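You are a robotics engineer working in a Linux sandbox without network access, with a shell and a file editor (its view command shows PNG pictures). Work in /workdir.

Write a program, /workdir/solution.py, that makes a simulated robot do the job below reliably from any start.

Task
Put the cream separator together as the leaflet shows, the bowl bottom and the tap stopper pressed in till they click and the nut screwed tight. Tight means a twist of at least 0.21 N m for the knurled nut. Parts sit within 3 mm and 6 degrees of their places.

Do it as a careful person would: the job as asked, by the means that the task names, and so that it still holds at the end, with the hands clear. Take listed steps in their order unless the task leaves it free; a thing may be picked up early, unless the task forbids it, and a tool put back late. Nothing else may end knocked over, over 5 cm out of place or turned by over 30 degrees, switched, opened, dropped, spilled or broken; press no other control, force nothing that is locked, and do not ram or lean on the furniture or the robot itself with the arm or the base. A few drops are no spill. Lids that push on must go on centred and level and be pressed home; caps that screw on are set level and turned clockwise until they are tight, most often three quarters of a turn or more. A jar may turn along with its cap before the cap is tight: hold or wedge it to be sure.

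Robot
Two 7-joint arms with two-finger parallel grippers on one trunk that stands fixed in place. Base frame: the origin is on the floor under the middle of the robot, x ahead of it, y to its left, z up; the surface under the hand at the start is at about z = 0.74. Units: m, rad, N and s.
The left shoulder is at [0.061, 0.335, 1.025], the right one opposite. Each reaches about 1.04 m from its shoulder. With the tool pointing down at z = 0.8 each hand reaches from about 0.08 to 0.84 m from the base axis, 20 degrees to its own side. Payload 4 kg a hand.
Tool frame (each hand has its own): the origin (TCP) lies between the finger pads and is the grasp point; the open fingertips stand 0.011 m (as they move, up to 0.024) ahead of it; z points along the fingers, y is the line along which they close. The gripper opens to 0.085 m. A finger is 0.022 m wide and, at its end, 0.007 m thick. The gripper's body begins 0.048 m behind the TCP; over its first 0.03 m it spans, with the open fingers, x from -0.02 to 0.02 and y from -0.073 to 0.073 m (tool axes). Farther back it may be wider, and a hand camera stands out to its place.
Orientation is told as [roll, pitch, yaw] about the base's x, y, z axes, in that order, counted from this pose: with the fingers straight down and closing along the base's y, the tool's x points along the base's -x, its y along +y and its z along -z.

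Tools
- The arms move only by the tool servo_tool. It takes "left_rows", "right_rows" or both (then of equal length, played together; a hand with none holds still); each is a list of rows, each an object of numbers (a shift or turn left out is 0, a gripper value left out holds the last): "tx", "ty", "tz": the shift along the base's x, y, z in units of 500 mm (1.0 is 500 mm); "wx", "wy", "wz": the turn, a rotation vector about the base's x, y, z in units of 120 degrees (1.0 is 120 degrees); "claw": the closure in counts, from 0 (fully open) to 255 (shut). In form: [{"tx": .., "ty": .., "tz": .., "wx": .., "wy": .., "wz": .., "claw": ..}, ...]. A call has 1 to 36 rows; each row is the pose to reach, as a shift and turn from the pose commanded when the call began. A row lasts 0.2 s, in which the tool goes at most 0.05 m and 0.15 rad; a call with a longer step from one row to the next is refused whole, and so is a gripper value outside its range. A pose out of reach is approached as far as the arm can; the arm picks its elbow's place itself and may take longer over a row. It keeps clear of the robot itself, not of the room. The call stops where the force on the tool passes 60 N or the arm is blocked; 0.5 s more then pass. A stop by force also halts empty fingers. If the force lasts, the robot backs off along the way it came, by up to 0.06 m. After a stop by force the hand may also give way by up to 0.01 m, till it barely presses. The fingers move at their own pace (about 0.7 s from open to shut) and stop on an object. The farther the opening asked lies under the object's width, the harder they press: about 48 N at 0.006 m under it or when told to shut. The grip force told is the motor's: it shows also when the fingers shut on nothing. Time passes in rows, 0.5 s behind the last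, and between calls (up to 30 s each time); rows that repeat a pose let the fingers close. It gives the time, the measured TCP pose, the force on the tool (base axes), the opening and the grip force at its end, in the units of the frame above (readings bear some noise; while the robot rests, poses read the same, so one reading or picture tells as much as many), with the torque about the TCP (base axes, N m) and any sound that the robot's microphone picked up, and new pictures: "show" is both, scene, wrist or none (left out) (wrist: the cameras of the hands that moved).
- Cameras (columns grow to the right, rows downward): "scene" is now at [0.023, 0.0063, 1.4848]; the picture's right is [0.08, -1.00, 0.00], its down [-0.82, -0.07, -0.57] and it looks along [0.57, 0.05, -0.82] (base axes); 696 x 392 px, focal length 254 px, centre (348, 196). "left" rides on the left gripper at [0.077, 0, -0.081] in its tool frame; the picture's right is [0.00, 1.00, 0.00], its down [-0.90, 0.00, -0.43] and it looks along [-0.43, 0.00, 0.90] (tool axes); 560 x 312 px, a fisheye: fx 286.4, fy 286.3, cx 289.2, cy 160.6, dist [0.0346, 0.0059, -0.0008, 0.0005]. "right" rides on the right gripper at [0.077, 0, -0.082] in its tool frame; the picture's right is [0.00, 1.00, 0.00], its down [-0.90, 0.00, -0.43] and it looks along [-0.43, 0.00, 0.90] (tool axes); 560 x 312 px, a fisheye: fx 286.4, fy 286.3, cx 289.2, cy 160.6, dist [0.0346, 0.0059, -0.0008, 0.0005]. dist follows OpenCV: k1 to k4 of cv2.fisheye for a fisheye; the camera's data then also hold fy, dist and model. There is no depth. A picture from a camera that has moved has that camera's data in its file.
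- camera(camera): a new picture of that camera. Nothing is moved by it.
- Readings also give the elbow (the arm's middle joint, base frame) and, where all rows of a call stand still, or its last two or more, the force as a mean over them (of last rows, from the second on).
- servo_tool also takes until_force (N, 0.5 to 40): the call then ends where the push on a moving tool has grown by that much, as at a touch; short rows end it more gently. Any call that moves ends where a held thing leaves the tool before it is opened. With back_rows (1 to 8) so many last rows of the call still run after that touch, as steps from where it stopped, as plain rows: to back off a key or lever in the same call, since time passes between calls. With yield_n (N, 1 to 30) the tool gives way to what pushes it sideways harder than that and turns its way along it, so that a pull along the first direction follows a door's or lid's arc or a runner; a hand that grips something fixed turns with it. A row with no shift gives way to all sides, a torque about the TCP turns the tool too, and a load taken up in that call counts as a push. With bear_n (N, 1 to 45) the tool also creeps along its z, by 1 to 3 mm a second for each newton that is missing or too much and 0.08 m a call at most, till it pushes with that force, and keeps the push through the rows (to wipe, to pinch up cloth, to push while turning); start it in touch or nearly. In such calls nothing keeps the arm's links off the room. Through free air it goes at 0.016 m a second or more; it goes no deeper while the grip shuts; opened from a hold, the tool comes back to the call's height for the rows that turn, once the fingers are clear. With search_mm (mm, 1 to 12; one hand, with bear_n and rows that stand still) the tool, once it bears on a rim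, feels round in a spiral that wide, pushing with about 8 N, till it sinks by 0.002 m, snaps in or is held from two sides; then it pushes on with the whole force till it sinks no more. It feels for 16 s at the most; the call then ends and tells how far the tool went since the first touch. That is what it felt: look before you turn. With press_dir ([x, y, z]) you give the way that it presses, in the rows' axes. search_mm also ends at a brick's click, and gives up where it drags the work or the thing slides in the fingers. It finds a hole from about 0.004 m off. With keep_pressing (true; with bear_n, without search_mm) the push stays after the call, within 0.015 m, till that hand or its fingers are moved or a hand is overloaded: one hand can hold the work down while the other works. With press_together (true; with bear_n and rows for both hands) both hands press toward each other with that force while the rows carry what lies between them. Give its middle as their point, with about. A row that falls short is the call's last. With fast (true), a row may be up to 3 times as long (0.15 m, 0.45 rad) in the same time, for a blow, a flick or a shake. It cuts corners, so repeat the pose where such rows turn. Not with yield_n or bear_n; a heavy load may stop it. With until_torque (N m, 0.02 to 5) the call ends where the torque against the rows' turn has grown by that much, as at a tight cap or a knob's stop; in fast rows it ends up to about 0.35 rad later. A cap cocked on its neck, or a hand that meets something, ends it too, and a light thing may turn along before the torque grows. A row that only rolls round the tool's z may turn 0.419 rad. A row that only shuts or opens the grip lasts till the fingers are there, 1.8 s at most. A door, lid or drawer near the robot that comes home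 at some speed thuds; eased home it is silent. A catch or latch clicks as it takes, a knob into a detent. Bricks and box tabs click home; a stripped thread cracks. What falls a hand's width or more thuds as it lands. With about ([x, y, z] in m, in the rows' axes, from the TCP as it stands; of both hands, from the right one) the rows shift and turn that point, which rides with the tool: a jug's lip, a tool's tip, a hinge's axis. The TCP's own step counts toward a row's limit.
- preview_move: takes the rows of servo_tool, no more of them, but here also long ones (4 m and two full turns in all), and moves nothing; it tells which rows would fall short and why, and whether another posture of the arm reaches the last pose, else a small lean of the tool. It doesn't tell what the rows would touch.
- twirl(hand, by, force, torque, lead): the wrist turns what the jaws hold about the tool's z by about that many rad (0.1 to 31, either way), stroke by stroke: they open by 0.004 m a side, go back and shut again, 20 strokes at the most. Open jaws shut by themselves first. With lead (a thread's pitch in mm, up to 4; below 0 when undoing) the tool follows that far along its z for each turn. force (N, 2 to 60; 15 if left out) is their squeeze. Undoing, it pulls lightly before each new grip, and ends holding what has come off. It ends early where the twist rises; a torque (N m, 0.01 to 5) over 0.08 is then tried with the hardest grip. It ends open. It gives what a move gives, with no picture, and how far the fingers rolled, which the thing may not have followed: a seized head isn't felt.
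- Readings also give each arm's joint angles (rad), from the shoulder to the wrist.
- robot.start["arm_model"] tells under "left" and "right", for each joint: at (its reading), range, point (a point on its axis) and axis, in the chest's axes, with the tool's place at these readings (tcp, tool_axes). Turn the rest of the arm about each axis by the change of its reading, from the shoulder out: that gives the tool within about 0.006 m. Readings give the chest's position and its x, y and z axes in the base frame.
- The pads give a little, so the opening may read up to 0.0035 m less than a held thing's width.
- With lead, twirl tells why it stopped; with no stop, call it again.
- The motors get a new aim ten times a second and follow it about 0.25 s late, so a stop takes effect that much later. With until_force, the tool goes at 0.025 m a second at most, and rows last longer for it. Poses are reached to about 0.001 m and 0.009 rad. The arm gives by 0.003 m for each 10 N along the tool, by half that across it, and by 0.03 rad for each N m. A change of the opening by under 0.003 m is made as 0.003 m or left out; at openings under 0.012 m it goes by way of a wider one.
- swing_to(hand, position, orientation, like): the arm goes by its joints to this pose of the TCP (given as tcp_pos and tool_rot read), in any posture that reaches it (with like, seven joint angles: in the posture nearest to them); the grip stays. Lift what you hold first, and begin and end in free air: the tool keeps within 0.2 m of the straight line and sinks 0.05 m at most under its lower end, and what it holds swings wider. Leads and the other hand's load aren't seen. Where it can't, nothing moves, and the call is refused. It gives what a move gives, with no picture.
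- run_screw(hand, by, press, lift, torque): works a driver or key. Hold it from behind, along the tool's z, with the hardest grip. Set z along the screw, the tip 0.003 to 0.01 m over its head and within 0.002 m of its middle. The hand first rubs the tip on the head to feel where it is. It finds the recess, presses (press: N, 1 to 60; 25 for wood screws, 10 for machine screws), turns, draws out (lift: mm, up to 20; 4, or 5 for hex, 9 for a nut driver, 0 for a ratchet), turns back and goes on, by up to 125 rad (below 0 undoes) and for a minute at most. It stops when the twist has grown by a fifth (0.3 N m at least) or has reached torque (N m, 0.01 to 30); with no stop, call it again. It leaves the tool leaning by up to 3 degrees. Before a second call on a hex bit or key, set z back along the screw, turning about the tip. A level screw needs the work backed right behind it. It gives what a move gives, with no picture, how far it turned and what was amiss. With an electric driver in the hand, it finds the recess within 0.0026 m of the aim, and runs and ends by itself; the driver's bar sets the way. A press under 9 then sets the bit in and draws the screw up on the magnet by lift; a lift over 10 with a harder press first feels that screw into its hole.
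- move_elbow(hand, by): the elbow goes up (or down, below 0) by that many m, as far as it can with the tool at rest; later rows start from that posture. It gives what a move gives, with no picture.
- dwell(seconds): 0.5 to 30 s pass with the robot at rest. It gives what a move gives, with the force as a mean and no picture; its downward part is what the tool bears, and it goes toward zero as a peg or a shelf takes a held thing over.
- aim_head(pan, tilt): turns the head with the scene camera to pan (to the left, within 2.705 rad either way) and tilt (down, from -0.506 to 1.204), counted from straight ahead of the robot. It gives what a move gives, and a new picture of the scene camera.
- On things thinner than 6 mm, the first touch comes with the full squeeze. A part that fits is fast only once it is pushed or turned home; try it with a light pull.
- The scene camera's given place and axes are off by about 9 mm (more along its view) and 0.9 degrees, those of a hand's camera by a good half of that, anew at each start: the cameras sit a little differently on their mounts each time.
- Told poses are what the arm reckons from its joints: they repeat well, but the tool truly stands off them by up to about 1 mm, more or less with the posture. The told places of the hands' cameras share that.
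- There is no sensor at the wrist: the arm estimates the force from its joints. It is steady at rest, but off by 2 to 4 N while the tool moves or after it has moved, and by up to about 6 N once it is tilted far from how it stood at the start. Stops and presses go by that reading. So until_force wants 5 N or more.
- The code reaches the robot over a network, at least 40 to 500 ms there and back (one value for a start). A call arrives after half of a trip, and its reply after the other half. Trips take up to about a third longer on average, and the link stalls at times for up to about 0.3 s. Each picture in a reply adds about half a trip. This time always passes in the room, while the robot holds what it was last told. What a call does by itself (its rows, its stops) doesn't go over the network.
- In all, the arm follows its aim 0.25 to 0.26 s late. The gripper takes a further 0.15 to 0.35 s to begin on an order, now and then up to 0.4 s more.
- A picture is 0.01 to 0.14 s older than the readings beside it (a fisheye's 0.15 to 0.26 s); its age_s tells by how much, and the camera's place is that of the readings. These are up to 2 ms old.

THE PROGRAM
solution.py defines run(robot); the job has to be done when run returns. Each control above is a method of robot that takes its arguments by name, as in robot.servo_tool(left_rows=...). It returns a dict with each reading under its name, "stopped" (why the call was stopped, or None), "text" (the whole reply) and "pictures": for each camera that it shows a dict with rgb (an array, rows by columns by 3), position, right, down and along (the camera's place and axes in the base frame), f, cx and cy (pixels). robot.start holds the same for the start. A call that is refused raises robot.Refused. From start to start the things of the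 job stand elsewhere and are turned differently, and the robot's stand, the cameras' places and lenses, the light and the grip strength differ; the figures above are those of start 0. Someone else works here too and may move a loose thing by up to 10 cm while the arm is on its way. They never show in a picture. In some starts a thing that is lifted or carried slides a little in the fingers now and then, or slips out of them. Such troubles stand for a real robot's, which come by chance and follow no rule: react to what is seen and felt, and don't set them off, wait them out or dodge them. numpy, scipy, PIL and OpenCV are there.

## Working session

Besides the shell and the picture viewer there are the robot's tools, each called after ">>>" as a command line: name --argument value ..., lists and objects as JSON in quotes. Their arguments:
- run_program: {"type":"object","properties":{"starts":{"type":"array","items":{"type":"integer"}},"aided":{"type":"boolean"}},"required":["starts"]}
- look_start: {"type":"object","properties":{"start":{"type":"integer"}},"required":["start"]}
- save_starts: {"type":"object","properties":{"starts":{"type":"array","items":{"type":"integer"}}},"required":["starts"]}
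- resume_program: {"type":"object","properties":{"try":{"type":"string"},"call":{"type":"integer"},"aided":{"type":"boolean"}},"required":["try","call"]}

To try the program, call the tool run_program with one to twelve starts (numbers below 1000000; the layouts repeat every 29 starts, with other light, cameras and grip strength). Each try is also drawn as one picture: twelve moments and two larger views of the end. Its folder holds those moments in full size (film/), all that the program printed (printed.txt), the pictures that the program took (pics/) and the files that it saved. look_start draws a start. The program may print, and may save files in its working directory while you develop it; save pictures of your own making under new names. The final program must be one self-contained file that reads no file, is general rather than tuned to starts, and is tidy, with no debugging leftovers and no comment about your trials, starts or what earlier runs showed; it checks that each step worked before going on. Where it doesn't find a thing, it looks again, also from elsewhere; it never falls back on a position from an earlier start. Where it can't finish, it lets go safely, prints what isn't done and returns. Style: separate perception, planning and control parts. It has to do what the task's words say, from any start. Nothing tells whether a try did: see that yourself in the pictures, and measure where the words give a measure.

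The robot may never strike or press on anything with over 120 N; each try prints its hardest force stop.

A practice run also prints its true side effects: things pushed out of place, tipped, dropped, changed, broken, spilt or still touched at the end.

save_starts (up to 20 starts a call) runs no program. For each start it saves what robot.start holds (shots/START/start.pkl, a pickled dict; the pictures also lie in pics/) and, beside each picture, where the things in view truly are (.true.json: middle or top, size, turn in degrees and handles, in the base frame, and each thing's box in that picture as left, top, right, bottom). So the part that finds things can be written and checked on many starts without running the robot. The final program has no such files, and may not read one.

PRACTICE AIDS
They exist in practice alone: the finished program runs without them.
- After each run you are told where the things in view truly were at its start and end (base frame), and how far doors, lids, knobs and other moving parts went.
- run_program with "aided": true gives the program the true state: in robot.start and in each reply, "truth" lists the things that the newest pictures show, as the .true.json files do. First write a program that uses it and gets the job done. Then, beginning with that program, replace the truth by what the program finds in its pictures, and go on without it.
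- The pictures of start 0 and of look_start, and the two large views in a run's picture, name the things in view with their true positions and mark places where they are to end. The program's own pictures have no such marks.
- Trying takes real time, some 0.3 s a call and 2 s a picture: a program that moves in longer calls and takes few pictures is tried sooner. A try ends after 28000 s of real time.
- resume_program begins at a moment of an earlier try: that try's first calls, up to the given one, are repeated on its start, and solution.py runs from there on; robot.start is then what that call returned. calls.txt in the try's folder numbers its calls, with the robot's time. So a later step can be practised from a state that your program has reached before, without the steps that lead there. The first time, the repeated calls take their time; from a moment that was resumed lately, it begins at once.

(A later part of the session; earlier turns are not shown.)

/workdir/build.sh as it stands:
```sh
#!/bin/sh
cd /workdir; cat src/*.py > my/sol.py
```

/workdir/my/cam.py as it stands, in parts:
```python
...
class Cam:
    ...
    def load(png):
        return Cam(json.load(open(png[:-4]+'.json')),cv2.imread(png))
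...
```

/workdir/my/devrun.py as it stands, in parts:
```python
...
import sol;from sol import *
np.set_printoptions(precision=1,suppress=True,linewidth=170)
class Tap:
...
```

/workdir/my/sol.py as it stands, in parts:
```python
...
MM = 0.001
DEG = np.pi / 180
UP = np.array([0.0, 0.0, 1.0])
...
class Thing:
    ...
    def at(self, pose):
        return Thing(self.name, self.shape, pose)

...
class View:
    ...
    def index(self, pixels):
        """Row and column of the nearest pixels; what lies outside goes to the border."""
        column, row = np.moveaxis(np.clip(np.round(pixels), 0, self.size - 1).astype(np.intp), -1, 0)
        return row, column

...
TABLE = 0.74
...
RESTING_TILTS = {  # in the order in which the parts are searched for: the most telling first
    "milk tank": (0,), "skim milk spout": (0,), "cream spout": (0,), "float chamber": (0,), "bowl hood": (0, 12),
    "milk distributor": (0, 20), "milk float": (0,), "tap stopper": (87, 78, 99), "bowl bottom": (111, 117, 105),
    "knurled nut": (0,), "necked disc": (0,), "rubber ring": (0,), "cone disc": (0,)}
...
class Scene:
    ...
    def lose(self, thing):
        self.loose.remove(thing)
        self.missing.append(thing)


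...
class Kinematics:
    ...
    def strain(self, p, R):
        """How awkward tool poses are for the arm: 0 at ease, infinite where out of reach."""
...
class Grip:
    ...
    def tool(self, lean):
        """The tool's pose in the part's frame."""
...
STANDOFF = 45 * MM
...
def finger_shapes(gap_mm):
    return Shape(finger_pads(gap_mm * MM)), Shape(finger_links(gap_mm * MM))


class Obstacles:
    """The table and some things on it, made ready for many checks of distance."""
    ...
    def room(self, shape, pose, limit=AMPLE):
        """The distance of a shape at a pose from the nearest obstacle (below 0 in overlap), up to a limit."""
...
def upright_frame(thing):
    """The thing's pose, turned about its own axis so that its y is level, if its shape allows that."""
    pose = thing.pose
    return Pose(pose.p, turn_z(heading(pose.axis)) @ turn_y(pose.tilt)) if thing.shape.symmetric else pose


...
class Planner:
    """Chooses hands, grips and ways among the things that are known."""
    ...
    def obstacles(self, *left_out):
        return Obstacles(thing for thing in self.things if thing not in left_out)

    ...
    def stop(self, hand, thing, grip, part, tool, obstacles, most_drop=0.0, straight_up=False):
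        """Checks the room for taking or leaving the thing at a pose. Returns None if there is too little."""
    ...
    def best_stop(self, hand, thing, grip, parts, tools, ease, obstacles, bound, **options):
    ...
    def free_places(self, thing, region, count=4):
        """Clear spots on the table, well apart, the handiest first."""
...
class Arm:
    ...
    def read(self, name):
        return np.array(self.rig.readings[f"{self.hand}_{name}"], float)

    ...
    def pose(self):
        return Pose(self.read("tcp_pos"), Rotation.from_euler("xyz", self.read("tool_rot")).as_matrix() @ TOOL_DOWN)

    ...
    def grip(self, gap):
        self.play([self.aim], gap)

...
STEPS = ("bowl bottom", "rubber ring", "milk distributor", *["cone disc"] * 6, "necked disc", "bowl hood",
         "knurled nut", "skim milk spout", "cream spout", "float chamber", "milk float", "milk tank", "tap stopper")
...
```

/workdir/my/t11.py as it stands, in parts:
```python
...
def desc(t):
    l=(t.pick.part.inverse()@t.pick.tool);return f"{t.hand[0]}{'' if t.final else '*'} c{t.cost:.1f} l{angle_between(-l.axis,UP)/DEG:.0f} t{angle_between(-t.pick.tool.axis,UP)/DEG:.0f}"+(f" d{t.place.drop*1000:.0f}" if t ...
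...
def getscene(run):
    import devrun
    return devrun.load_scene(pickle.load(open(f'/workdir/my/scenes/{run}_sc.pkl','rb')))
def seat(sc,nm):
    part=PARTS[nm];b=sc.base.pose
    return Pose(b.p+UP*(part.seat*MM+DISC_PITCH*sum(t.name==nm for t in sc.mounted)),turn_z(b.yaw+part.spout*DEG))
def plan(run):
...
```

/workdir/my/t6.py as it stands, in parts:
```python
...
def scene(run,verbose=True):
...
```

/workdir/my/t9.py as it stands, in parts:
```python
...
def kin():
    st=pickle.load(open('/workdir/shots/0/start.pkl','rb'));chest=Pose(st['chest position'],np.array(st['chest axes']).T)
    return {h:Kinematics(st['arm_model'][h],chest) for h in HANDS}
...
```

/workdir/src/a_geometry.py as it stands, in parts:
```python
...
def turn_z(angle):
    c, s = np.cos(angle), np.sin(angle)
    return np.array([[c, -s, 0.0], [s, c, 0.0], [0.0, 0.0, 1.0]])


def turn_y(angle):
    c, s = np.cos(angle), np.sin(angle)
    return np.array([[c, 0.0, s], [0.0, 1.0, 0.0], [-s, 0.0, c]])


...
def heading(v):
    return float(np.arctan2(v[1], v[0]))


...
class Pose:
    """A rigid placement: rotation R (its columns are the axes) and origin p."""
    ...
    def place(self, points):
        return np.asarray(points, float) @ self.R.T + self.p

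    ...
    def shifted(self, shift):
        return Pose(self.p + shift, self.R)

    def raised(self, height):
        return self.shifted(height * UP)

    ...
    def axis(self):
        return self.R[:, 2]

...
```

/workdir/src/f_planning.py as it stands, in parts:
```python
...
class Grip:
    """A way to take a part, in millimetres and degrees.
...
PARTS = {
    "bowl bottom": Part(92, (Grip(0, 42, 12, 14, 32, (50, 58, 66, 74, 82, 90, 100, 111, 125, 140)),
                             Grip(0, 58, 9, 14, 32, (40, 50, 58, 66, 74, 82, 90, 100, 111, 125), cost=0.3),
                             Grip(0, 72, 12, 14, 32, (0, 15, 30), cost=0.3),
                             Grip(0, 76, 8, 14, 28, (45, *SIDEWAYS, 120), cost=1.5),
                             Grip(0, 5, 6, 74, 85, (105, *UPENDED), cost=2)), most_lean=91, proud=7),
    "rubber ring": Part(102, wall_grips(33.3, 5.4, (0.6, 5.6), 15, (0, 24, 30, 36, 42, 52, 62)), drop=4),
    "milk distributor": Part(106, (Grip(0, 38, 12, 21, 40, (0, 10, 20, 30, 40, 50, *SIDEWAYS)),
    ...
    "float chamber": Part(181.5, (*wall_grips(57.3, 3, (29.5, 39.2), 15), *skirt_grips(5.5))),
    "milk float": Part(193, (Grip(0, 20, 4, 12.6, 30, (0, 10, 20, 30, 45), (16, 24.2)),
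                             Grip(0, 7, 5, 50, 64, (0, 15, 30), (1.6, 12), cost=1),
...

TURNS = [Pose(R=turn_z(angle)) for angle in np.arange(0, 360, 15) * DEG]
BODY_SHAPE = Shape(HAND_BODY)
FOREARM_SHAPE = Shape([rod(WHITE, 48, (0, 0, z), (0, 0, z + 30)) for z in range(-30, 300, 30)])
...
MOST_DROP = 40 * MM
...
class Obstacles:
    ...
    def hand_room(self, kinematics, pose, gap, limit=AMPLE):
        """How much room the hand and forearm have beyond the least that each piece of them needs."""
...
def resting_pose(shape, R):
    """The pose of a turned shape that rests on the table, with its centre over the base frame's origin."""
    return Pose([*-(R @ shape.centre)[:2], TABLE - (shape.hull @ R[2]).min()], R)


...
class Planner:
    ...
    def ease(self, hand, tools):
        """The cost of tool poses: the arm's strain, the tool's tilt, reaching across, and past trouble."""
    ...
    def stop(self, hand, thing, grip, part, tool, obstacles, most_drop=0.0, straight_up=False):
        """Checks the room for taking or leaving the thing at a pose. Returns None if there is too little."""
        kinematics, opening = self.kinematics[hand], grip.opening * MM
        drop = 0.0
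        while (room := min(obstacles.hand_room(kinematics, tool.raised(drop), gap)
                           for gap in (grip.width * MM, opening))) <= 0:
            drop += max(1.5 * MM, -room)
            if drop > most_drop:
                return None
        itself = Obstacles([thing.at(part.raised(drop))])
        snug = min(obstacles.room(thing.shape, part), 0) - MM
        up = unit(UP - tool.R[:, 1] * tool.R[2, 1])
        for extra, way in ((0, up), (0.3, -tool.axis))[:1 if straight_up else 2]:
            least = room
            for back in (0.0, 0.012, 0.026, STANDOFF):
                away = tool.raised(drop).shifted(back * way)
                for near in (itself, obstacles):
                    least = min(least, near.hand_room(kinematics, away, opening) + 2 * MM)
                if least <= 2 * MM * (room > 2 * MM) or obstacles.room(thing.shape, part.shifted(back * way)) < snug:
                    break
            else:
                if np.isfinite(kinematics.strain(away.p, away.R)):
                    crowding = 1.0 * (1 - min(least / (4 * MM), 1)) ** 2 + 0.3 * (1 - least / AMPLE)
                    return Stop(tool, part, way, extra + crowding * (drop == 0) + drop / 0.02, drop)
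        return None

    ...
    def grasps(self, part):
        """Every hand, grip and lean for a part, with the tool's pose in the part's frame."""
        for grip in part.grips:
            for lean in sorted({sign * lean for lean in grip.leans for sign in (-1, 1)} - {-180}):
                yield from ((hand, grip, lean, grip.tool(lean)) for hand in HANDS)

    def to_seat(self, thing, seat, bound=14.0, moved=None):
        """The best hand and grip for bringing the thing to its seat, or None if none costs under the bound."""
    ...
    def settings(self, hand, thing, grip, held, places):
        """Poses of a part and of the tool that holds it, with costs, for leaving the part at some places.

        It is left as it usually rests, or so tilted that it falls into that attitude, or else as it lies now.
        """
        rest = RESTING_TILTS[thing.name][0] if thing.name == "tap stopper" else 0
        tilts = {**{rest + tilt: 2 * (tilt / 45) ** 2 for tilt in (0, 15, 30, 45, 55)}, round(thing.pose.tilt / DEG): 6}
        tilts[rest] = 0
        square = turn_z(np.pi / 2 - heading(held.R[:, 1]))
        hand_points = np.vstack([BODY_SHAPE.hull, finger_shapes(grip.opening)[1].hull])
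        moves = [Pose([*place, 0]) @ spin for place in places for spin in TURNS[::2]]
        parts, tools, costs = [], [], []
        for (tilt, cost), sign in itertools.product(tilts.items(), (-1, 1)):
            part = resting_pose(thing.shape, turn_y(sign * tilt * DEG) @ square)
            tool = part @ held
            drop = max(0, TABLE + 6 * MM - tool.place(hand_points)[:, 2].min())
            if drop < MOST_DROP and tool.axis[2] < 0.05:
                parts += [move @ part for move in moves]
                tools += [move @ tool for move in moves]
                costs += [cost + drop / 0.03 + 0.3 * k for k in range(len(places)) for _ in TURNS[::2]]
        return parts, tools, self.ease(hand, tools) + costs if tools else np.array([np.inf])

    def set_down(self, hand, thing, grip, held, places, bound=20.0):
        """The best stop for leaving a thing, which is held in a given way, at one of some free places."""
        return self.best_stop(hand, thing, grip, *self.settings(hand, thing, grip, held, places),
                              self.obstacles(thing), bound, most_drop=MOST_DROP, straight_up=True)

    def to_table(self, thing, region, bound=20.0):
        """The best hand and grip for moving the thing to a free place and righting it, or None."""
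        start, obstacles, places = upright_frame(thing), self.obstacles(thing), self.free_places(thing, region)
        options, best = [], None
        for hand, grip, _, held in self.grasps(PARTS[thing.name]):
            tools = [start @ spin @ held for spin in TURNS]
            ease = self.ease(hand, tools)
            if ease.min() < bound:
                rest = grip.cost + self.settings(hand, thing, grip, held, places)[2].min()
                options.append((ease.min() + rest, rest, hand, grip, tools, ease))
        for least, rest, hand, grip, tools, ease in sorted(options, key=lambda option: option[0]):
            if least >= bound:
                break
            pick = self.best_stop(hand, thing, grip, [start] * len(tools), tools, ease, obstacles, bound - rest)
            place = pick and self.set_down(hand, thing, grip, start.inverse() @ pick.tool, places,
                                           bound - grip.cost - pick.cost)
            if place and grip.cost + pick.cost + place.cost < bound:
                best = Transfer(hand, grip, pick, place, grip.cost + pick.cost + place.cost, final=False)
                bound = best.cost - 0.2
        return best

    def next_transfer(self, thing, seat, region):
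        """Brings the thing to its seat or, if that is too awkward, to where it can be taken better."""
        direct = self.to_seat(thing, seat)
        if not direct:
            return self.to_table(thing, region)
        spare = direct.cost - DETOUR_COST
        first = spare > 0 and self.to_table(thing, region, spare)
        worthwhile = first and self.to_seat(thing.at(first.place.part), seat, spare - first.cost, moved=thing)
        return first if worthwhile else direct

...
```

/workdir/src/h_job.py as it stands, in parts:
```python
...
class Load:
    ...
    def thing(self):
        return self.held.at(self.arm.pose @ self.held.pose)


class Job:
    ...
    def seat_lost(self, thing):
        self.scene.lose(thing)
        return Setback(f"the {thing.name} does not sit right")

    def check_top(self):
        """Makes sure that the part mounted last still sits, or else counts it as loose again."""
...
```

```bash
cd /workdir/my; export OMP_NUM_THREADS=1 OPENBLAS_NUM_THREADS=1; time python t11.py plan 0 13
```

```text
009_start0 | bott r c2.1 l66 t45 press r0 | ring r* c0.7 l24 t24 r* c1.0 l42 t27 d6 r* c1.7 l0 t0 10s | dist l c0.4 l0 t0 | disc r c0.8 l0 t0 d14 | disc r c0.6 l8 t8 d10 | disc r c0.4 l0 t0 d6 | disc r c0.3 l8 t8 d3 | disc r c0.2 l0 t0 d3 | disc r c0.3 l8 t8 d3 | disc r c0.3 l0 t0 | hood r c0.1 l10 t1 | nut r c1.6 l0 t0 | spou l c1.3 l24 t24 | spou l c0.5 l0 t0 | cham l c0.1 l0 t0 | floa r c0.4 l10 t10 | tank l c0.0 l0 t0 | stop r c1.9 l58 t37 press r5
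008_start14 | bott l c3.1 l90 t26 press l5 | ring r* c0.7 l24 t24 r* c1.2 l24 t9 r* c0.5 l24 t6 | dist r c0.6 l20 t20 | disc r c1.1 l8 t8 d14 | disc r c1.0 l8 t8 d10 | disc r c0.7 l8 t8 d6 | disc r c0.7 l8 t8 d3 | disc r c0.6 l8 t8 d3 | disc r c0.8 l8 t8 d3 | disc r c0.6 l10 t10 | hood r c0.4 l20 t20 | nut l c2.2 l0 t0 | spou l* c1.0 l24 t24 l c1.7 l12 t12 | spou l c0.2 l0 t0 | cham l c0.2 l0 t0 | floa NONE | tank l c0.4 l24 t24 | stop r c1.8 l58 t22 press l15
009_start1 | bott r c3.6 l90 t25 press r5 | ring r* c0.9 l24 t24 r* c1.0 l36 t22 d8 r* c1.7 l0 t0 9s | dist r c0.7 l30 t30 | disc r c0.9 l8 t8 d14 | disc r c0.7 l8 t8 d10 | disc r c0.5 l8 t8 d6 | disc r c0.3 l8 t8 d3 | disc r c0.3 l8 t8 d3 | disc r c0.3 l8 t8 d3 | disc r c0.3 l10 t10 | hood r c0.3 l10 t10 | nut r c2.1 l0 t0 | spou l c0.8 l12 t12 | spou l c0.6 l12 t12 | cham l c0.3 l12 t12 | floa r c0.4 l10 t10 | tank l c0.2 l12 t12 | stop r* c1.9 l105 t17 r* c0.3 l90 t3 r* c0.3 l90 t3 press r15
009_start10 | bott r c2.2 l74 t37 press r0 | ring r* c0.8 l24 t24 r* c0.6 l30 t15 d2 r* c1.7 l0 t0 9s | dist r c0.4 l0 t0 | disc r c0.8 l0 t0 d14 | disc r c0.9 l16 t16 d9 | disc r c0.4 l0 t0 d6 | disc r c0.4 l8 t8 d3 | disc r c0.2 l0 t0 d3 | disc r c0.3 l8 t8 d3 | disc r c0.3 l0 t0 | hood r c0.1 l0 t0 | nut r c1.8 l0 t0 | spou r c0.6 l12 t12 | spou l c0.3 l0 t0 | cham l c0.1 l0 t0 | floa r c0.5 l10 t10 | tank l c0.0 l0 t0 | stop r c2.3 l58 t40 press r0
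009_start11 | bott r c3.9 l82 t39 press l0 | ring r* c0.8 l24 t24 r* c1.2 l24 t9 r* c0.5 l24 t6 | dist l c0.5 l10 t10 | disc r c0.9 l0 t0 d14 | disc r c0.7 l0 t0 d10 | disc r c0.5 l0 t0 d6 | disc r c0.4 l0 t0 d3 | disc r c0.3 l0 t0 d3 | disc r c0.4 l0 t0 d3 | disc r c0.4 l0 t0 | hood r c0.2 l0 t0 | nut l c4.7 l6 t6 9s | spou l c0.7 l12 t12 | spou l c0.4 l12 t12 | cham l c0.1 l0 t0 | floa l c0.4 l0 t0 | tank l c0.0 l0 t0 | stop r c3.3 l66 t25 press l5
009_start2 | bott l* c7.1 l111 t28 d29 l c0.6 l15 t30 press l0 | ring r* c0.9 l24 t24 d9 r* c1.7 l0 t0 r* c1.1 l24 t13 d9 | dist l c0.5 l0 t0 | disc r c1.2 l0 t0 d14 | disc r c1.0 l0 t0 d10 | disc r c0.8 l0 t0 d6 | disc r c0.8 l8 t8 d3 | disc r c0.6 l0 t0 d3 | disc r c0.9 l8 t8 d3 | disc r c0.7 l0 t0 | hood r c0.6 l0 t0 | nut l c1.6 l0 t0 | spou l c0.8 l12 t12 | spou l c0.5 l12 t12 | cham l c0.2 l12 t12 | floa l c0.3 l0 t0 | tank l c0.0 l0 t0 | stop r c1.8 l66 t13 press l0
009_start3 | bott r c5.7 l82 t33 press l5 | ring r* c0.8 l24 t24 r* c0.9 l24 t9 d6 r* c1.8 l0 t0 d9 11s | dist r c1.2 l40 t40 | disc r c0.8 l8 t8 d14 | disc r c0.7 l8 t8 d10 | disc r c0.4 l8 t8 d6 | disc r c0.4 l8 t8 d3 | disc r c0.3 l8 t8 d3 | disc r c0.4 l8 t8 d3 | disc r c0.3 l10 t10 | hood r c0.5 l20 t15 | nut l c4.3 l6 t6 | spou l c1.3 l24 t24 | spou l c0.6 l0 t0 | cham l c0.3 l12 t12 | floa r c0.5 l10 t10 | tank l c0.1 l12 t12 | stop r c2.6 l66 t20 press l20
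009_start4 | bott r c2.5 l66 t46 press r0 | ring r* c0.7 l24 t24 r* c0.8 l36 t22 d4 r* c1.7 l0 t0 9s | dist l c0.5 l10 t10 | disc r c0.8 l0 t0 d14 | disc r c0.6 l0 t0 d10 | disc r c0.4 l0 t0 d6 | disc r c0.2 l0 t0 d3 | disc r c0.2 l0 t0 d3 | disc r c0.2 l0 t0 d3 | disc r c0.3 l0 t0 | hood r c0.3 l20 t20 | nut r c1.6 l0 t0 | spou l c0.9 l12 t12 | spou l c0.4 l0 t0 | cham l c0.1 l0 t0 | floa r c0.4 l10 t10 | tank l c0.0 l0 t0 | stop r* c2.4 l105 t13 l c2.0 l58 t44 press r15
009_start5 | bott l c2.9 l90 t26 press r0 | ring r* c0.8 l24 t24 r* c0.6 l36 t21 d2 r* c1.7 l0 t0 9s | dist r c0.4 l0 t0 | disc r c0.8 l0 t0 d14 | disc r c0.8 l16 t16 d9 | disc r c0.4 l0 t0 d6 | disc r c0.5 l16 t16 d3 | disc r c0.2 l0 t0 d3 | disc r c0.4 l8 t8 d3 | disc r c0.3 l0 t0 | hood r c0.3 l10 t5 | nut r c2.0 l0 t0 | spou l c0.7 l12 t12 | spou l c0.4 l0 t0 | cham l c0.2 l12 t12 | floa r c0.7 l0 t0 | tank l c0.0 l0 t0 | stop r c1.4 l66 t14 press r0
009_start6 | bott r c3.5 l66 t47 press r0 | ring r* c0.9 l24 t24 r* c0.5 l30 t15 d2 r* c1.7 l0 t0 8s | dist r c0.5 l10 t6 | disc r c0.8 l0 t0 d14 | disc r c0.7 l8 t8 d10 | disc r c0.4 l0 t0 d6 | disc r c0.3 l8 t8 d3 | disc r c0.2 l0 t0 d3 | disc r c0.3 l8 t8 d3 | disc r c0.3 l0 t0 | hood r c0.3 l10 t10 | nut r* c2.6 l36 t36 r c1.3 l0 t15 8s | spou l c0.8 l12 t12 | spou l c0.4 l0 t0 | cham l c0.2 l0 t0 | floa r c0.3 l0 t0 | tank l c0.0 l0 t0 | stop r* c2.5 l105 t18 l* c0.7 l105 t3 l c3.3 l66 t26 press r5
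009_start7 | bott r c2.8 l74 t48 press r0 | ring r* c0.8 l24 t24 r* c0.7 l36 t21 d3 r* c1.7 l0 t0 | dist l c0.6 l20 t20 | disc r c0.8 l0 t0 d14 | disc r c0.6 l0 t0 d10 | disc r c0.4 l0 t0 d6 | disc r c0.3 l8 t8 d3 | disc r c0.2 l0 t0 d3 | disc r c0.3 l8 t8 d3 | disc r c0.3 l0 t0 | hood r c0.2 l20 t7 | nut r c3.9 l3 t3 | spou l c0.8 l12 t12 | spou l c0.3 l0 t0 | cham l c0.2 l0 t0 | floa l c0.5 l0 t0 | tank l c0.0 l0 t0 | stop r c1.8 l58 t29 press r5
009_start8 | bott r c2.6 l74 t43 press l0 | ring r* c0.7 l24 t24 r* c0.9 l30 t15 d2 r* c1.7 l0 t0 8s | dist r c0.5 l0 t0 | disc r c0.9 l0 t0 d14 | disc r c0.8 l8 t8 d10 | disc r c0.5 l0 t0 d6 | disc r c0.5 l8 t8 d3 | disc r c0.3 l0 t0 d3 | disc r c0.6 l8 t8 d3 | disc r c0.4 l0 t0 | hood r c0.2 l0 t0 | nut r c1.1 l0 t1 | spou l c0.7 l12 t12 | spou l c0.2 l0 t0 | cham l c0.1 l0 t0 | floa l c0.3 l0 t0 | tank l c0.0 l0 t0 | stop r c2.8 l66 t20 press l0
009_start9 | bott r* c5.9 l105 t13 l c0.6 l15 t30 press l0 | ring r* c0.7 l24 t24 r* c0.6 l36 t21 d2 r* c1.7 l0 t0 | dist r c0.7 l10 t12 | disc r c0.9 l0 t0 d14 | disc r c0.7 l0 t0 d10 | disc r c0.5 l0 t0 d6 | disc r c0.3 l0 t0 d3 | disc r c0.3 l0 t0 d3 | disc r c0.3 l0 t0 d3 | disc r c0.4 l0 t0 | hood r c0.2 l0 t0 | nut r c1.7 l0 t0 | spou l c0.6 l12 t12 | spou l c0.2 l0 t0 | cham l c0.1 l0 t0 | floa l c0.5 l0 t0 | tank l c0.0 l0 t0 | stop r c2.1 l66 t25 press l5
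real	2m31.934s
user	4m44.711s
sys	0m0.916s
```

```bash
cd /workdir; grep -n -A2 '"rubber ring": Part' my/src_v1/f_planning.py; sed -n '/^class Grip/,/^@dataclass/p' my/src_v1/f_planning.py; grep -n -A8 "def wall_grips" my/src_v1/f_planning.py; grep -h "ring" runs/01[4-7]*/log.txt | grep -v "rest \|heard" | cut -c1-170 | head -40; python my/lg.py 017_start4
```

```text
61:    "rubber ring": Part(102, wall_grips(33.3, 5.4, 0.6, 15, (0, 24, 30, 36, 42)), drop=4),
62-    "milk distributor": Part(106, (Grip(0, 38, 12, 21, 40, (0, 10, 20, 30, 40, 50)),
63-                                     Grip(0, 42, 6, 21, 36, (0, 20, 40), cost=0.5))),
class Grip:
    """A way to take a part, in millimetres and degrees.

    The pads close across the part's axis (radius 0) or on its wall. The point at `height` lies
    `depth` behind the fingertips, unless they would then reach below `floor`. The fingers lean
    from the part's axis, about the line along which they close, by one of `leans`.
    """

    radius: float
    height: float
    depth: float
    width: float
    opening: float
    leans: tuple
    floor: float = -np.inf
    squeeze: float = 7.0
    cost: float = 0.0

    def tool(self, lean):
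        """The tool's pose in the part's frame."""
        R = turn_y(lean) @ TOOL_DOWN
        height = max(self.height, self.floor + self.depth * np.cos(lean) + 11 * abs(np.sin(lean)))
        ahead = fingertip(self.width * MM) - self.depth * MM
        return Pose(np.array([0, self.radius, height]) * MM - ahead * R[:, 2], R)


@dataclass(frozen=True)
52:def wall_grips(radius, width, floor, opening, leans=(0, 12, 24, 36)):
53-    return tuple(Grip(side * radius, 0, 5, width, opening, leans, floor) for side in (-1, 1))
54-
55-
56-PARTS = {
57-    "bowl bottom": Part(92, (Grip(0, 42, 12, 14, 32, (50, 58, 66, 74, 82, 90, 100, 111, 125, 140)),
58-                             Grip(0, 58, 9, 14, 32, (40, 50, 58, 66, 74, 82, 90, 100, 111, 125), cost=0.3),
59-                             Grip(0, 72, 12, 14, 32, (0, 15, 30), cost=0.3)),
60-                        place_leans=(0, 91), proud=7),
   plan rubber ring right finalTrue c1.3 lean-36 tilt36/36 drop4 h0
   held rubber ring s0.52 d[ 2.7 -0.7  1.8] r[-1.5 -1.5  1.5] SLID
   held rubber ring s0.49 d[-0.1 -0.3 -0.1] r[-0.4  0.2  0.1] 
##   rubber ring: rests 3.3 mm over its place
##   rubber ring: seen at [-0.1  0.8  0.4] tilt 1.9 score 0.58
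   plan rubber ring right finalTrue c1.2 lean-36 tilt36/36 drop4 h0
   held rubber ring s0.73 d[ 3.5  0.2 -1.2] r[-2.3 -0.2 -0.3] SLID
   held rubber ring s0.67 d[ 0. -0. -0.] r[-0.3  0.  -0.1] 
##   rubber ring: rests 3.4 mm over its place
##   rubber ring: seen at [-0.9  0.6  1.1] tilt 1.4 score 0.74
   plan rubber ring right finalTrue c1.1 lean-36 tilt36/36 drop4 h0
   held rubber ring s0.70 d[ 3.7  0.2 -0.9] r[-1.5 -0.6 -0.5] SLID
   held rubber ring s0.62 d[-0.   0.  -0.1] r[-0.1  0.1 -0.1] 
##   rubber ring: rests 3.6 mm over its place
##   rubber ring: seen at [-0.6 -0.4  0.7] tilt 2.2 score 0.70
   plan rubber ring right finalTrue c1.1 lean-36 tilt36/36 drop4 h0
   held rubber ring s0.51 d[ 0.3 -0.   0.2] r[-0.3 -0.1 -1. ] 
##   rubber ring: the arm fell short on its way
   held rubber ring s0.16 d[ 0.   0.2 -0. ] r[-0.2  0.2 -0.3] 
##   rubber ring: the rubber ring is not in the fingers
   plan rubber ring right finalTrue c1.1 lean-36 tilt29/36 drop4 h0
   held rubber ring s0.56 d[4.2 0.4 0. ] r[-1.  -2.4 -1.1] SLID
   held rubber ring s0.60 d[ 0.   0.5 -0.1] r[-0.4  0.4 -0.7] 
##   rubber ring: rests 3.3 mm over its place
##   rubber ring: seen at [ 0.1 -0.3  0.7] tilt 0.2 score 0.45

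0@72 PrT c2.8 l-66 h0.51 h0.60 |rests 5.4 |pressed 20: 0.5 False |pressed 32: -13.5 True |[-0.3 0.2 -0.1] t0.1 s0.74
1@103 PrT c1.2 l-36 h0.73SLID h0.67 |rests 3.4 |[-0.9 0.6 1.1] t1.4 s0.74
2@126 PlT c0.6 l10 h0.52 h0.57 |rests 0.2 |[-0.1 0.1 2.1] t0.4 s0.41
3@152 PrT c0.7 l0 h0.62 h0.56 |rests 14.1 |[-0.2 0.6 -0.3] t0.2 s0.81
4@178 PrT c0.5 l0 h0.56 h0.52 |rests 10.4 |[-0.7 0.6 -0.4] t0.6 s0.80
5@201 PrT c0.3 l-0 h0.56 h0.55 |rests 6.0 |[-0.9 0.6 -0.4] t0.6 s0.76
6@224 PrT c0.2 l0 h0.62 h0.53 |rests 2.7 |[-0.9 0.2 -0.7] t0.4 s0.78
7@247 PrT c0.2 l-0 h0.50 h0.52 |rests 2.6 |[-0.1 -0.1 -0.1] t0.6 s0.80
8@270 PrT c0.2 l-0 h0.59 h0.54 |rests 3.0 |[-0. -0.1 -0.2] t0.6 s0.77
9@293 PrT c0.3 l0 h0.70 h0.69 |rests -0.5 |[-0.3 -0.6 -0.3] t0.4 s0.75
10@316 PrT c0.3 l20 h0.64 h0.68 |rests 0.1 |[ 0.4 -0.6 0.5] t0.2 s0.81
11@339 PrT c1.6 l-0 h0.77 h0.63 |rests 8.8 |7.5 |5.9 False |2.5 False |0.8 True |[-0.  0. -0.6] t0.9 s0.79
12@367 PlT c0.8 l12 h0.68SLID h0.71 |rests 0.7 |[0.3 0.1 0.8] t0.0 s0.80
13@393 PlT c0.4 l-0 h0.57 h0.62 |rests -0.1 |[-0.5 0.5 0.2] t0.5 s0.74
14@417 PlT c0.1 l0 h0.58 h0.51 |rests -0.7 |[ 0.3 1.4 -0.5] t0.2 s0.75
15@441 PrT c0.4 l10 h0.65 h0.67 |rests -1.3 |[ 0.9 -0.3 0.3] t2.4 s0.77
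16@466 PlT c0.0 l-0 h0.39 h0.40 |rests -1.3 |[2. 0.7 0.8] t0.3 s0.56
17@491 PrF c2.5 l105 h0.61 h0.58 |rests -0.6 PlT c2.4 l66 h0.70 h0.61 |rests 2.3 |pressed 20: 0.4 True |[ 0.5 0.4 -1. ] t1.4 s0.51
18@548
```

```bash
cd /workdir/my; cat > t12.py <<'EOF'
from t11 import *
sc=getscene('009_start4');K=kin()
th=[t for t in sc.loose if t.name=='bowl bottom'][0];sc.loose.remove(th);sc.mounted.append(th.at(seat(sc,'bowl bottom')))
th=[t for t in sc.loose if t.name=='rubber ring'][0];st=seat(sc,'rubber ring');P=Planner(K,sc.things,[]);O=P.obstacles(th)
for g in PARTS['rubber ring'].grips[:1]:
  for lean in (-24,-30,-36,-42,-52):
    held=g.tool(lean);tool=st@held
    pads,links=finger_shapes(15);pads5,links5=finger_shapes(5)
    print(lean,held.p*1000,[[round(O.room(s,tool.raised(d*MM))*1000,1) for s in (pads,pads5,links,BODY_SHAPE)] for d in(0,3,4,5)],'self',[round(Obstacles([th.at(st)]).room(s,tool)*1000,1) for s in(pads,links)])
EOF
python t12.py
```

```text
-24 [ -2.9 -33.3  27.3] [[np.float64(-3.4), np.float64(-3.4), np.float64(-3.2), np.float64(4.1)], [np.float64(-0.4), np.float64(-0.4), np.float64(-3.7), np.float64(5.2)], [np.float64(0.6), np.float64(0.6), np.float64(-4.1), np.float64(5.8)], [np.float64(1.6), np.float64(1.6), np.float64(-4.6), np.float64(6.3)]] self [np.float64(2.9), 8.0]
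-30 [ -4.7 -33.3  27.2] [[np.float64(-3.4), np.float64(-3.4), np.float64(-4.3), 8.0], [np.float64(-0.4), np.float64(-0.4), np.float64(-4.3), 8.0], [np.float64(0.6), np.float64(0.6), np.float64(-4.3), 8.0], [np.float64(1.6), np.float64(1.6), np.float64(-4.3), 8.0]] self [np.float64(3.6), 8.0]
-36 [ -6.5 -33.3  26.7] [[np.float64(-3.4), np.float64(-3.4), np.float64(-0.6), 8.0], [np.float64(-0.4), np.float64(-0.4), np.float64(-0.6), 8.0], [np.float64(0.6), np.float64(0.6), np.float64(-0.6), 8.0], [np.float64(1.6), np.float64(1.6), np.float64(-0.6), 8.0]] self [np.float64(4.1), 8.0]
-42 [ -8.4 -33.3  26. ] [[np.float64(-3.4), np.float64(-3.4), np.float64(2.0), 8.0], [np.float64(-0.4), np.float64(-0.4), np.float64(3.5), 8.0], [np.float64(0.6), np.float64(0.6), np.float64(3.5), 8.0], [np.float64(1.6), np.float64(1.6), np.float64(3.5), 8.0]] self [np.float64(4.4), 8.0]
-52 [-11.6 -33.3  24.2] [[np.float64(-3.4), np.float64(-3.4), np.float64(1.5), 8.0], [np.float64(-0.4), np.float64(-0.4), np.float64(4.5), 8.0], [np.float64(0.6), np.float64(0.6), np.float64(5.5), 8.0], [np.float64(1.6), np.float64(1.6), np.float64(5.5), 8.0]] self [np.float64(4.2), 8.0]
```

```bash
cd /workdir; sed -i 's/drop += max(1.5 \* MM, -room)/drop += max(1.5 * MM, 0.1 * MM - room)/; s/(0, 24, 30, 36, 42, 52, 62)), drop=4)/(0, 24, 36, 42, 48, 55, 62)), drop=5)/' src/f_planning.py; ./build.sh; cd my; cat > t12.py <<'EOF'
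from t11 import *
def upto(run,k):
    sc=getscene(run)
    for nm in STEPS[:k]:
        th=[t for t in sc.loose if t.name==nm][0];st=seat(sc,nm);sc.loose.remove(th);sc.mounted.append(th.at(st))
    return sc
if __name__=='__main__':
  K=kin()
  sc=upto('008_start14',15);th=[t for t in sc.loose if t.name=='milk float'][0];P=Planner(K,sc.things,[])
  print(th.pose.p,sc.base.pose.p,sc.base.pose.yaw/DEG,[(t.name,t.pose.p) for t in sc.loose],sc.leaflet.pose.p,sc.leaflet.pose.yaw/DEG)
  O=P.obstacles(th)
  for hand,g,lean,held in P.grasps(PARTS['milk float']):
    tools=[th.pose@s@held for s in TURNS];e=P.ease(hand,tools)
    if np.isfinite(e.min()):
        r=[O.hand_room(K[hand],t,g.opening*MM) for t,x in zip(tools,e) if np.isfinite(x)];print(hand,g.height,lean,round(e.min(),1),len(r),round(max(r)*1000,1))
  sc=upto('009_start1',17);th=[t for t in sc.loose if t.name=='tap stopper'][0];P=Planner(K,sc.things,[]);st=seat(sc,'tap stopper')
  print(th.pose.p,th.pose.tilt/DEG,heading(th.pose.axis)/DEG,sc.base.pose.p)
  for k in range(3):
    d=P.to_seat(th,st);print(d and desc(d));t=P.to_table(th,sc.table);print(desc(t),t.place.part.p,t.place.part.tilt/DEG,heading(t.place.part.axis)/DEG);th.pose=t.place.part
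EOF
python t12.py
```

```text
[0.8 0.  0.7] [0.7 0.1 0.7] -89.81783314052348 [('milk tank', array([0.9, 0.4, 0.7])), ('milk float', array([0.8, 0. , 0.7])), ('tap stopper', array([ 0.6, -0.5,  0.7]))] [ 0.9 -0.2  0.7] 4.0
left 20 -45 0.7 8 -7.2
right 20 -45 0.7 8 -0.7
left 20 -30 0.6 8 -7.9
right 20 -30 0.7 6 1.9
left 20 -20 1.4 5 -10.2
right 20 -20 2.6 3 -10.0
left 20 20 0.3 6 -10.2
right 20 20 1.1 4 -4.8
left 20 30 0.2 8 -7.9
right 20 30 0.3 7 1.9
left 20 45 0.7 8 -9.0
right 20 45 0.7 8 1.3
left 7 -30 0.6 8 -8.5
right 7 -30 0.7 6 -0.2
left 7 -15 2.7 2 -23.3
left 7 15 1.2 4 -21.0
left 7 30 0.2 8 -8.5
right 7 30 0.3 7 0.2
left 6 -90 2.1 6 -101.0
right 6 -90 2.1 5 -101.0
left 6 -75 1.4 6 -72.4
right 6 -75 1.4 7 -72.4
left 6 -60 0.9 6 -39.0
right 6 -60 1.0 7 -39.0
left 6 60 1.2 6 -4.9
right 6 60 1.2 7 -4.9
left 6 75 1.8 6 -29.0
right 6 75 1.9 6 -29.0
left 6 90 3.0 5 -56.0
right 6 90 2.7 4 -56.0
[ 0.8 -0.5  0.8] 95.86125579193099 -66.6810009960553 [ 0.7 -0.1  0.7]
None
r* c1.9 l105 t17 [ 0.5 -0.6  0.7] 87.0 -29.999999999999996
None
r* c0.3 l90 t3 [ 0.5 -0.6  0.7] 87.0 -29.999999999999996
None
r* c0.3 l90 t3 [ 0.5 -0.6  0.7] 87.0 -29.999999999999996
```

```bash
cd /workdir/my; cat > t13.py <<'EOF'
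from t12 import *
np.set_printoptions(precision=3)
K=kin()
sc=upto('009_start1',17);th=[t for t in sc.loose if t.name=='tap stopper'][0];P=Planner(K,sc.things,[]);st=seat(sc,'tap stopper');O=P.obstacles(th)
print(st.p,th.pose.p)
t=P.to_table(th,sc.table);print(t.place.part.p)
for hand,g,lean,held in P.grasps(PARTS['tap stopper']):
    if abs(lean)>67 or lean<0:continue
    o=f'{hand} {g.height} {g.depth} {lean}'
    for pose in (st,upright_frame(th),t.place.part):
        tools=[pose@s@held for s in TURNS];e=P.ease(hand,tools)
        r=[O.hand_room(K[hand],t_,g.opening*MM) for t_,x in zip(tools,e) if np.isfinite(x)]
        b=P.best_stop(hand,th,g,[pose@s for s in TURNS],tools,e,O,20,straight_up=pose is st)
        o+=f" | e{e.min():.1f} n{len(r)} r{max(r or [0])*1000:.1f} {b and round(b.cost,1)}"
    print(o)
sc=upto('008_start14',15);th=[t for t in sc.loose if t.name=='milk float'][0];P=Planner(K,sc.things,[])
print(th.pose.p,sc.base.pose.p,sc.leaflet.pose.p,sc.leaflet.pose.yaw/DEG)
EOF
python t13.py; grep -h "start1 \|start14" t9.log | cut -c1-900
```

```text
[ 0.7 -0.1  1. ] [ 0.8 -0.5  0.8]
[ 0.5 -0.6  0.7]
left 96 8 0 | einf n0 r0.0 None | einf n0 r0.0 None | einf n0 r0.0 None
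right 96 8 0 | einf n0 r0.0 None | einf n0 r0.0 None | einf n0 r0.0 None
left 96 8 15 | e1.6 n3 r8.0 None | einf n0 r0.0 None | einf n0 r0.0 None
right 96 8 15 | e0.1 n9 r8.0 0.1 | einf n0 r0.0 None | einf n0 r0.0 None
left 96 8 30 | e0.3 n9 r8.0 0.3 | einf n0 r0.0 None | einf n0 r0.0 None
right 96 8 30 | e0.2 n10 r8.0 0.2 | einf n0 r0.0 None | einf n0 r0.0 None
left 96 8 40 | e0.5 n9 r8.0 0.5 | einf n0 r0.0 None | einf n0 r0.0 None
right 96 8 40 | e0.4 n11 r8.0 0.4 | einf n0 r0.0 None | einf n0 r0.0 None
left 96 8 50 | e0.8 n9 r8.0 0.8 | einf n0 r0.0 None | einf n0 r0.0 None
right 96 8 50 | e0.7 n11 r8.0 0.7 | einf n0 r0.0 None | einf n0 r0.0 None
left 96 8 58 | e1.1 n10 r8.0 1.1 | einf n0 r0.0 None | einf n0 r0.0 None
right 96 8 58 | e1.1 n11 r8.0 1.1 | einf n0 r0.0 None | einf n0 r0.0 None
left 96 8 66 | e1.4 n9 r8.0 1.4 | einf n0 r0.0 None | einf n0 r0.0 None
right 96 8 66 | e1.3 n12 r8.0 1.3 | einf n0 r0.0 None | einf n0 r0.0 None
left 96 3 40 | e0.5 n9 r8.0 0.5 | einf n0 r0.0 None | einf n0 r0.0 None
right 96 3 40 | e0.4 n11 r8.0 0.4 | einf n0 r0.0 None | einf n0 r0.0 None
left 96 3 50 | e0.8 n9 r8.0 0.8 | einf n0 r0.0 None | einf n0 r0.0 None
right 96 3 50 | e0.7 n11 r8.0 0.7 | einf n0 r0.0 None | einf n0 r0.0 None
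left 96 3 58 | e1.1 n10 r8.0 1.1 | einf n0 r0.0 None | einf n0 r0.0 None
right 96 3 58 | e1.1 n11 r8.0 1.1 | einf n0 r0.0 None | einf n0 r0.0 None
left 96 3 66 | e1.4 n9 r8.0 1.4 | einf n0 r0.0 None | einf n0 r0.0 None
right 96 3 66 | e1.3 n12 r8.0 1.3 | einf n0 r0.0 None | einf n0 r0.0 None
[0.8 0.  0.7] [0.7 0.1 0.7] [ 0.9 -0.2  0.7] 4.0
009_start1 | bott r c3.3 l50 t62 | ring r c1.1 l36 t36 d3 | dist r c0.8 l30 t30 | disc r c1.0 l8 t8 d18 | disc r c0.9 l8 t8 d15 | disc r c0.7 l8 t8 d13 | disc r c0.6 l8 t8 d10 | disc r c0.5 l8 t8 d7 | disc r c0.3 l8 t8 d5 | disc r c0.4 l10 t10 | hood r c0.1 l10 t10 | nut r c1.9 l0 t0 | spou l c0.8 l12 t12 | spou l c0.6 l12 t12 | cham l c0.3 l12 t12 | floa r c0.4 l10 t10 | tank l c0.2 l12 t12 | stop r* c2.3 l105 t18 l c2.0 l58 t36
008_start14 | bott l c2.9 l90 t26 | ring r c1.2 l36 t36 d3 | dist r c0.6 l20 t20 | disc r c1.3 l8 t8 d18 | disc r c1.3 l8 t8 d15 | disc r c1.2 l8 t8 d13 | disc r c0.9 l8 t8 d10 | disc r c0.8 l8 t8 d7 | disc r c0.6 l8 t8 d5 | disc r c0.6 l10 t10 | hood r c0.3 l20 t20 | nut l c2.0 l0 t0 | spou l* c1.0 l24 t24 l c0.8 l12 t12 11s | spou l c0.2 l0 t0 | cham l c0.2 l0 t0 | floa r c2.6 l30 t30 | tank l c0.6 l24 t24 | stop r c1.7 l58 t21
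```

```bash
cd /workdir; python - <<'EOF'
p='src/f_planning.py';s=open(p).read()
old=s[s.index("        It is left as it usually rests"):s.index("    def set_down(")]
new='''        It is left as it usually rests, or so tilted that it falls into that attitude, or else as it lies now.
        One that is left lying is best taken again if its top points toward the nearer shoulder.
        """
        rest = RESTING_TILTS[thing.name][0] if thing.name == "tap stopper" else 0
        tilts = {**{rest + tilt: 2 * (tilt / 45) ** 2 for tilt in (0, 15, 30, 45, 55)}, round(thing.pose.tilt / DEG): 6}
        tilts[rest] = 0
        square = turn_z(np.pi / 2 - heading(held.R[:, 1]))
        hand_points = np.vstack([BODY_SHAPE.hull, finger_shapes(grip.opening)[1].hull])
        parts, tools, costs = [], [], []
        for (tilt, cost), sign in itertools.product(tilts.items(), (-1, 1)):
            part = resting_pose(thing.shape, turn_y(sign * tilt * DEG) @ square)
            tool = part @ held
            drop = max(0, TABLE + 6 * MM - tool.place(hand_points)[:, 2].min())
            if drop < MOST_DROP and tool.axis[2] < 0.05:
                for (k, place), spin in itertools.product(enumerate(places), TURNS[::2]):
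                    move = Pose([*place, 0], spin.R)
                    home = self.kinematics["left" if place[1] > 0 else "right"].shoulder[:2] - place
                    askew = 1 - np.cos(heading(spin.R @ part.axis) - heading(home))
                    parts.append(move @ part)
                    tools.append(move @ tool)
                    costs.append(cost + drop / 0.03 + 0.3 * k + 2 * askew * (60 < tilt < 150))
        return parts, tools, self.ease(hand, tools) + costs if tools else np.array([np.inf])

'''
s=s.replace(old,new);open(p,'w').write(s)
p='src/h_job.py';s=open(p).read()
s=s.replace('''                self.scene.lose(thing)
                return self.check_top()''','''                self.scene.lose(thing)
                self.shunned.append((load.arm.hand, load.plan.pick.tool))
                return self.check_top()''');open(p,'w').write(s)
EOF
./build.sh; cd my; cat > t13.py <<'EOF'
from t12 import *
np.set_printoptions(precision=3)
K=kin()
sc=upto('008_start14',15);th=[t for t in sc.loose if t.name=='milk float'][0];P=Planner(K,sc.things,[]);O=P.obstacles(th)
print(th.pose.p,sc.base.pose.p,sc.leaflet.pose.p,sc.leaflet.pose.yaw/DEG)
g=PARTS['milk float'].grips[0]
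for lean in (-45,-38,-30,30,38,45):
  for a in np.arange(0,360,7.5):
    t=th.pose@Pose(R=turn_z(a*DEG))@g.tool(lean);e=P.ease('right',[t])[0]
    if np.isfinite(e) and O.hand_room(K['right'],t,g.opening*MM)>0:
        print(lean,a,round(e,1),[[round(O.hand_room(K['right'],t.shifted(b*w),g.opening*MM)*1000) for b in(0,.012,.026,.045)] for w in(UP,-t.axis)],[ (o.name,round(Obstacles([o]).hand_room(K['right'],t.raised(.02),g.opening*MM,0.02)*1000)) for o in O.things if Obstacles([o]).hand_room(K['right'],t.raised(.02),g.opening*MM,0.02)<0.008])
EOF
python t13.py; python t11.py plan 0 4
```

```text
[0.8 0.  0.7] [0.7 0.1 0.7] [ 0.9 -0.2  0.7] 4.0
-38 75.0 1.3 [[5, 6, 6, 6], [5, 8, 8, 8]] [('skim milk spout', 6)]
-30 75.0 2.3 [[2, 2, 2, 2], [2, 4, 7, 8]] [('skim milk spout', 2)]
30 255.0 2.1 [[2, 2, 2, 2], [2, 4, 7, 8]] [('skim milk spout', 2)]
38 255.0 1.2 [[6, 6, 6, 6], [6, 8, 8, 8]] [('skim milk spout', 6)]
45 255.0 1.0 [[1, 8, 8, 8], [1, 1, 2, 3]] []
009_start0 | bott r c2.1 l66 t45 press r0 | ring r c1.3 l42 t42 d4 | dist l c0.4 l0 t0 | disc r c0.7 l0 t0 d13 | disc r c0.6 l8 t8 d9 | disc r c0.3 l0 t0 d5 | disc r c0.3 l8 t8 d3 | disc r c0.2 l0 t0 d3 | disc r c0.3 l8 t8 d3 | disc r c0.3 l0 t0 | hood r c0.1 l10 t1 | nut r c1.6 l0 t0 | spou l c1.3 l24 t24 | spou l c0.5 l0 t0 | cham l c0.1 l0 t0 | floa r c0.4 l10 t10 | tank l c0.0 l0 t0 | stop r c1.9 l58 t37 press r5
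008_start14 | bott l c3.1 l90 t26 press l5 | ring r c1.4 l42 t42 d4 | dist r c0.6 l20 t20 | disc r c1.1 l8 t8 d14 | disc r c0.9 l8 t8 d9 | disc r c0.6 l8 t8 d5 | disc r c0.7 l8 t8 d3 | disc r c0.6 l8 t8 d3 | disc r c0.8 l8 t8 d3 | disc r c0.6 l10 t10 | hood r c0.4 l20 t20 | nut l c2.2 l0 t0 | spou l* c1.0 l24 t24 l c1.7 l12 t12 | spou l c0.2 l0 t0 | cham l c0.2 l0 t0 | floa NONE | tank l c0.4 l24 t24 | stop r c1.8 l58 t22 press l15
009_start1 | bott r c3.6 l90 t25 press r5 | ring r c1.4 l42 t42 d4 | dist r c0.7 l30 t30 | disc r c0.9 l8 t8 d14 | disc r c0.6 l8 t8 d9 | disc r c0.4 l8 t8 d5 | disc r c0.3 l8 t8 d3 | disc r c0.3 l8 t8 d3 | disc r c0.3 l8 t8 d3 | disc r c0.3 l10 t10 | hood r c0.3 l10 t10 | nut r c2.1 l0 t0 | spou l c0.8 l12 t12 | spou l c0.6 l12 t12 | cham l c0.3 l12 t12 | floa r c0.4 l10 t10 | tank l c0.2 l12 t12 | stop r* c2.2 l105 t17 r c3.2 l66 t26 press r15
009_start10 | bott r c2.2 l74 t37 press r0 | ring r c1.3 l42 t42 d4 | dist r c0.4 l0 t0 | disc r c0.8 l0 t0 d13 | disc r c0.9 l16 t16 d9 | disc r c0.3 l0 t0 d5 | disc r c0.4 l8 t8 d3 | disc r c0.2 l0 t0 d3 | disc r c0.3 l8 t8 d3 | disc r c0.3 l0 t0 | hood r c0.1 l0 t0 | nut r c1.8 l0 t0 | spou r c0.6 l12 t12 | spou l c0.3 l0 t0 | cham l c0.1 l0 t0 | floa r c0.5 l10 t10 | tank l c0.0 l0 t0 | stop r c2.3 l58 t40 press r0
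```

```bash
cd /workdir/my; sed -i 's/^np.set_printoptions(precision=1/if __name__!="devrun" or "dv" not in sys.modules: np.set_printoptions(precision=1/' devrun.py; cat > t13.py <<'EOF'
from t12 import *
K=kin()
sc=upto('008_start14',15);th=[t for t in sc.loose if t.name=='milk float'][0];P=Planner(K,sc.things,[]);O=P.obstacles(th)
print(th.pose.p,sc.base.pose.p,sc.leaflet.pose.p,sc.leaflet.pose.yaw/DEG,th.pose.yaw/DEG,heading(th.pose.axis))
g=PARTS['milk float'].grips[0];start=upright_frame(th)
for lean in (-45,-30,30,45):
  for a in np.arange(0,360,15):
    t=start@Pose(R=turn_z(a*DEG))@g.tool(lean);e=P.ease('right',[t])[0]
    if np.isfinite(e) and O.hand_room(K['right'],t,g.opening*MM)>0:
        print(lean,a,round(e,1),[round(O.hand_room(K['right'],t,w)*1000,1) for w in(g.opening*MM,g.width*MM)],Obstacles([th]).hand_room(K['right'],t,g.opening*MM)*1000,[K['right'].strain(t.p+STANDOFF*w,t.R) for w in (UP,-t.axis)],P.stop('right',th,g,start,t,O))
print(P.free_places(th,sc.table))
EOF
python t13.py
```

```text
[0.805 0.029 0.74 ] [0.675 0.051 0.741] [ 0.896 -0.23   0.74 ] 4.0 -0.00047780025090906123 1.6940872687608095
[array([0.635, 0.277]), array([0.533, 0.211]), array([0.635, 0.397]), array([ 0.521, -0.044])]
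```

```bash
cd /workdir; python - <<'EOF'
p='src/f_planning.py';s=open(p).read()
s=s.replace("TURNS = [Pose(R=turn_z(angle)) for angle in np.arange(0, 360, 15) * DEG]\n","FINE_TURNS = [Pose(R=turn_z(angle)) for angle in np.arange(0, 360, 3) * DEG]\nTURNS = FINE_TURNS[::5]\n")
s=s.replace("def to_table(self, thing, region, bound=20.0):","def to_table(self, thing, region, bound=20.0, spins=TURNS):")
s=s.replace("tools = [start @ spin @ held for spin in TURNS]","tools = [start @ spin @ held for spin in spins]")
s=s.replace("            return self.to_table(thing, region)\n","            return self.to_table(thing, region) or self.to_table(thing, region, spins=FINE_TURNS)\n")
s=s.replace("(Grip(0, 20, 4, 12.6, 30, (0, 10, 20, 30, 45), (16, 24.2)),","(Grip(0, 20, 4, 12.6, 30, (0, 10, 20, 30, 38, 46, 55), (16, 24.2)),")
open(p,'w').write(s)
EOF
./build.sh; cd my; python t11.py plan 0 2
```

```text
009_start0 | bott r c2.1 l66 t45 press r0 | ring r c1.3 l42 t42 d4 | dist l c0.4 l0 t0 | disc r c0.7 l0 t0 d13 | disc r c0.6 l8 t8 d9 | disc r c0.3 l0 t0 d5 | disc r c0.3 l8 t8 d3 | disc r c0.2 l0 t0 d3 | disc r c0.3 l8 t8 d3 | disc r c0.3 l0 t0 | hood r c0.1 l10 t1 | nut r c1.6 l0 t0 | spou l c1.3 l24 t24 | spou l c0.5 l0 t0 | cham l c0.1 l0 t0 | floa r c0.4 l10 t10 | tank l c0.0 l0 t0 | stop r c1.9 l58 t37 press r5
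008_start14 | bott l c3.1 l90 t26 press l5 | ring r c1.4 l42 t42 d4 | dist r c0.6 l20 t20 | disc r c1.1 l8 t8 d14 | disc r c0.9 l8 t8 d9 | disc r c0.6 l8 t8 d5 | disc r c0.7 l8 t8 d3 | disc r c0.6 l8 t8 d3 | disc r c0.8 l8 t8 d3 | disc r c0.6 l10 t10 | hood r c0.4 l20 t20 | nut l c2.2 l0 t0 | spou l* c1.0 l24 t24 l c1.7 l12 t12 | spou l c0.2 l0 t0 | cham l c0.2 l0 t0 | floa r* c2.8 l38 t38 l c0.4 l10 t10 15s | tank l c0.4 l24 t24 | stop r c1.8 l58 t22 press l15
```

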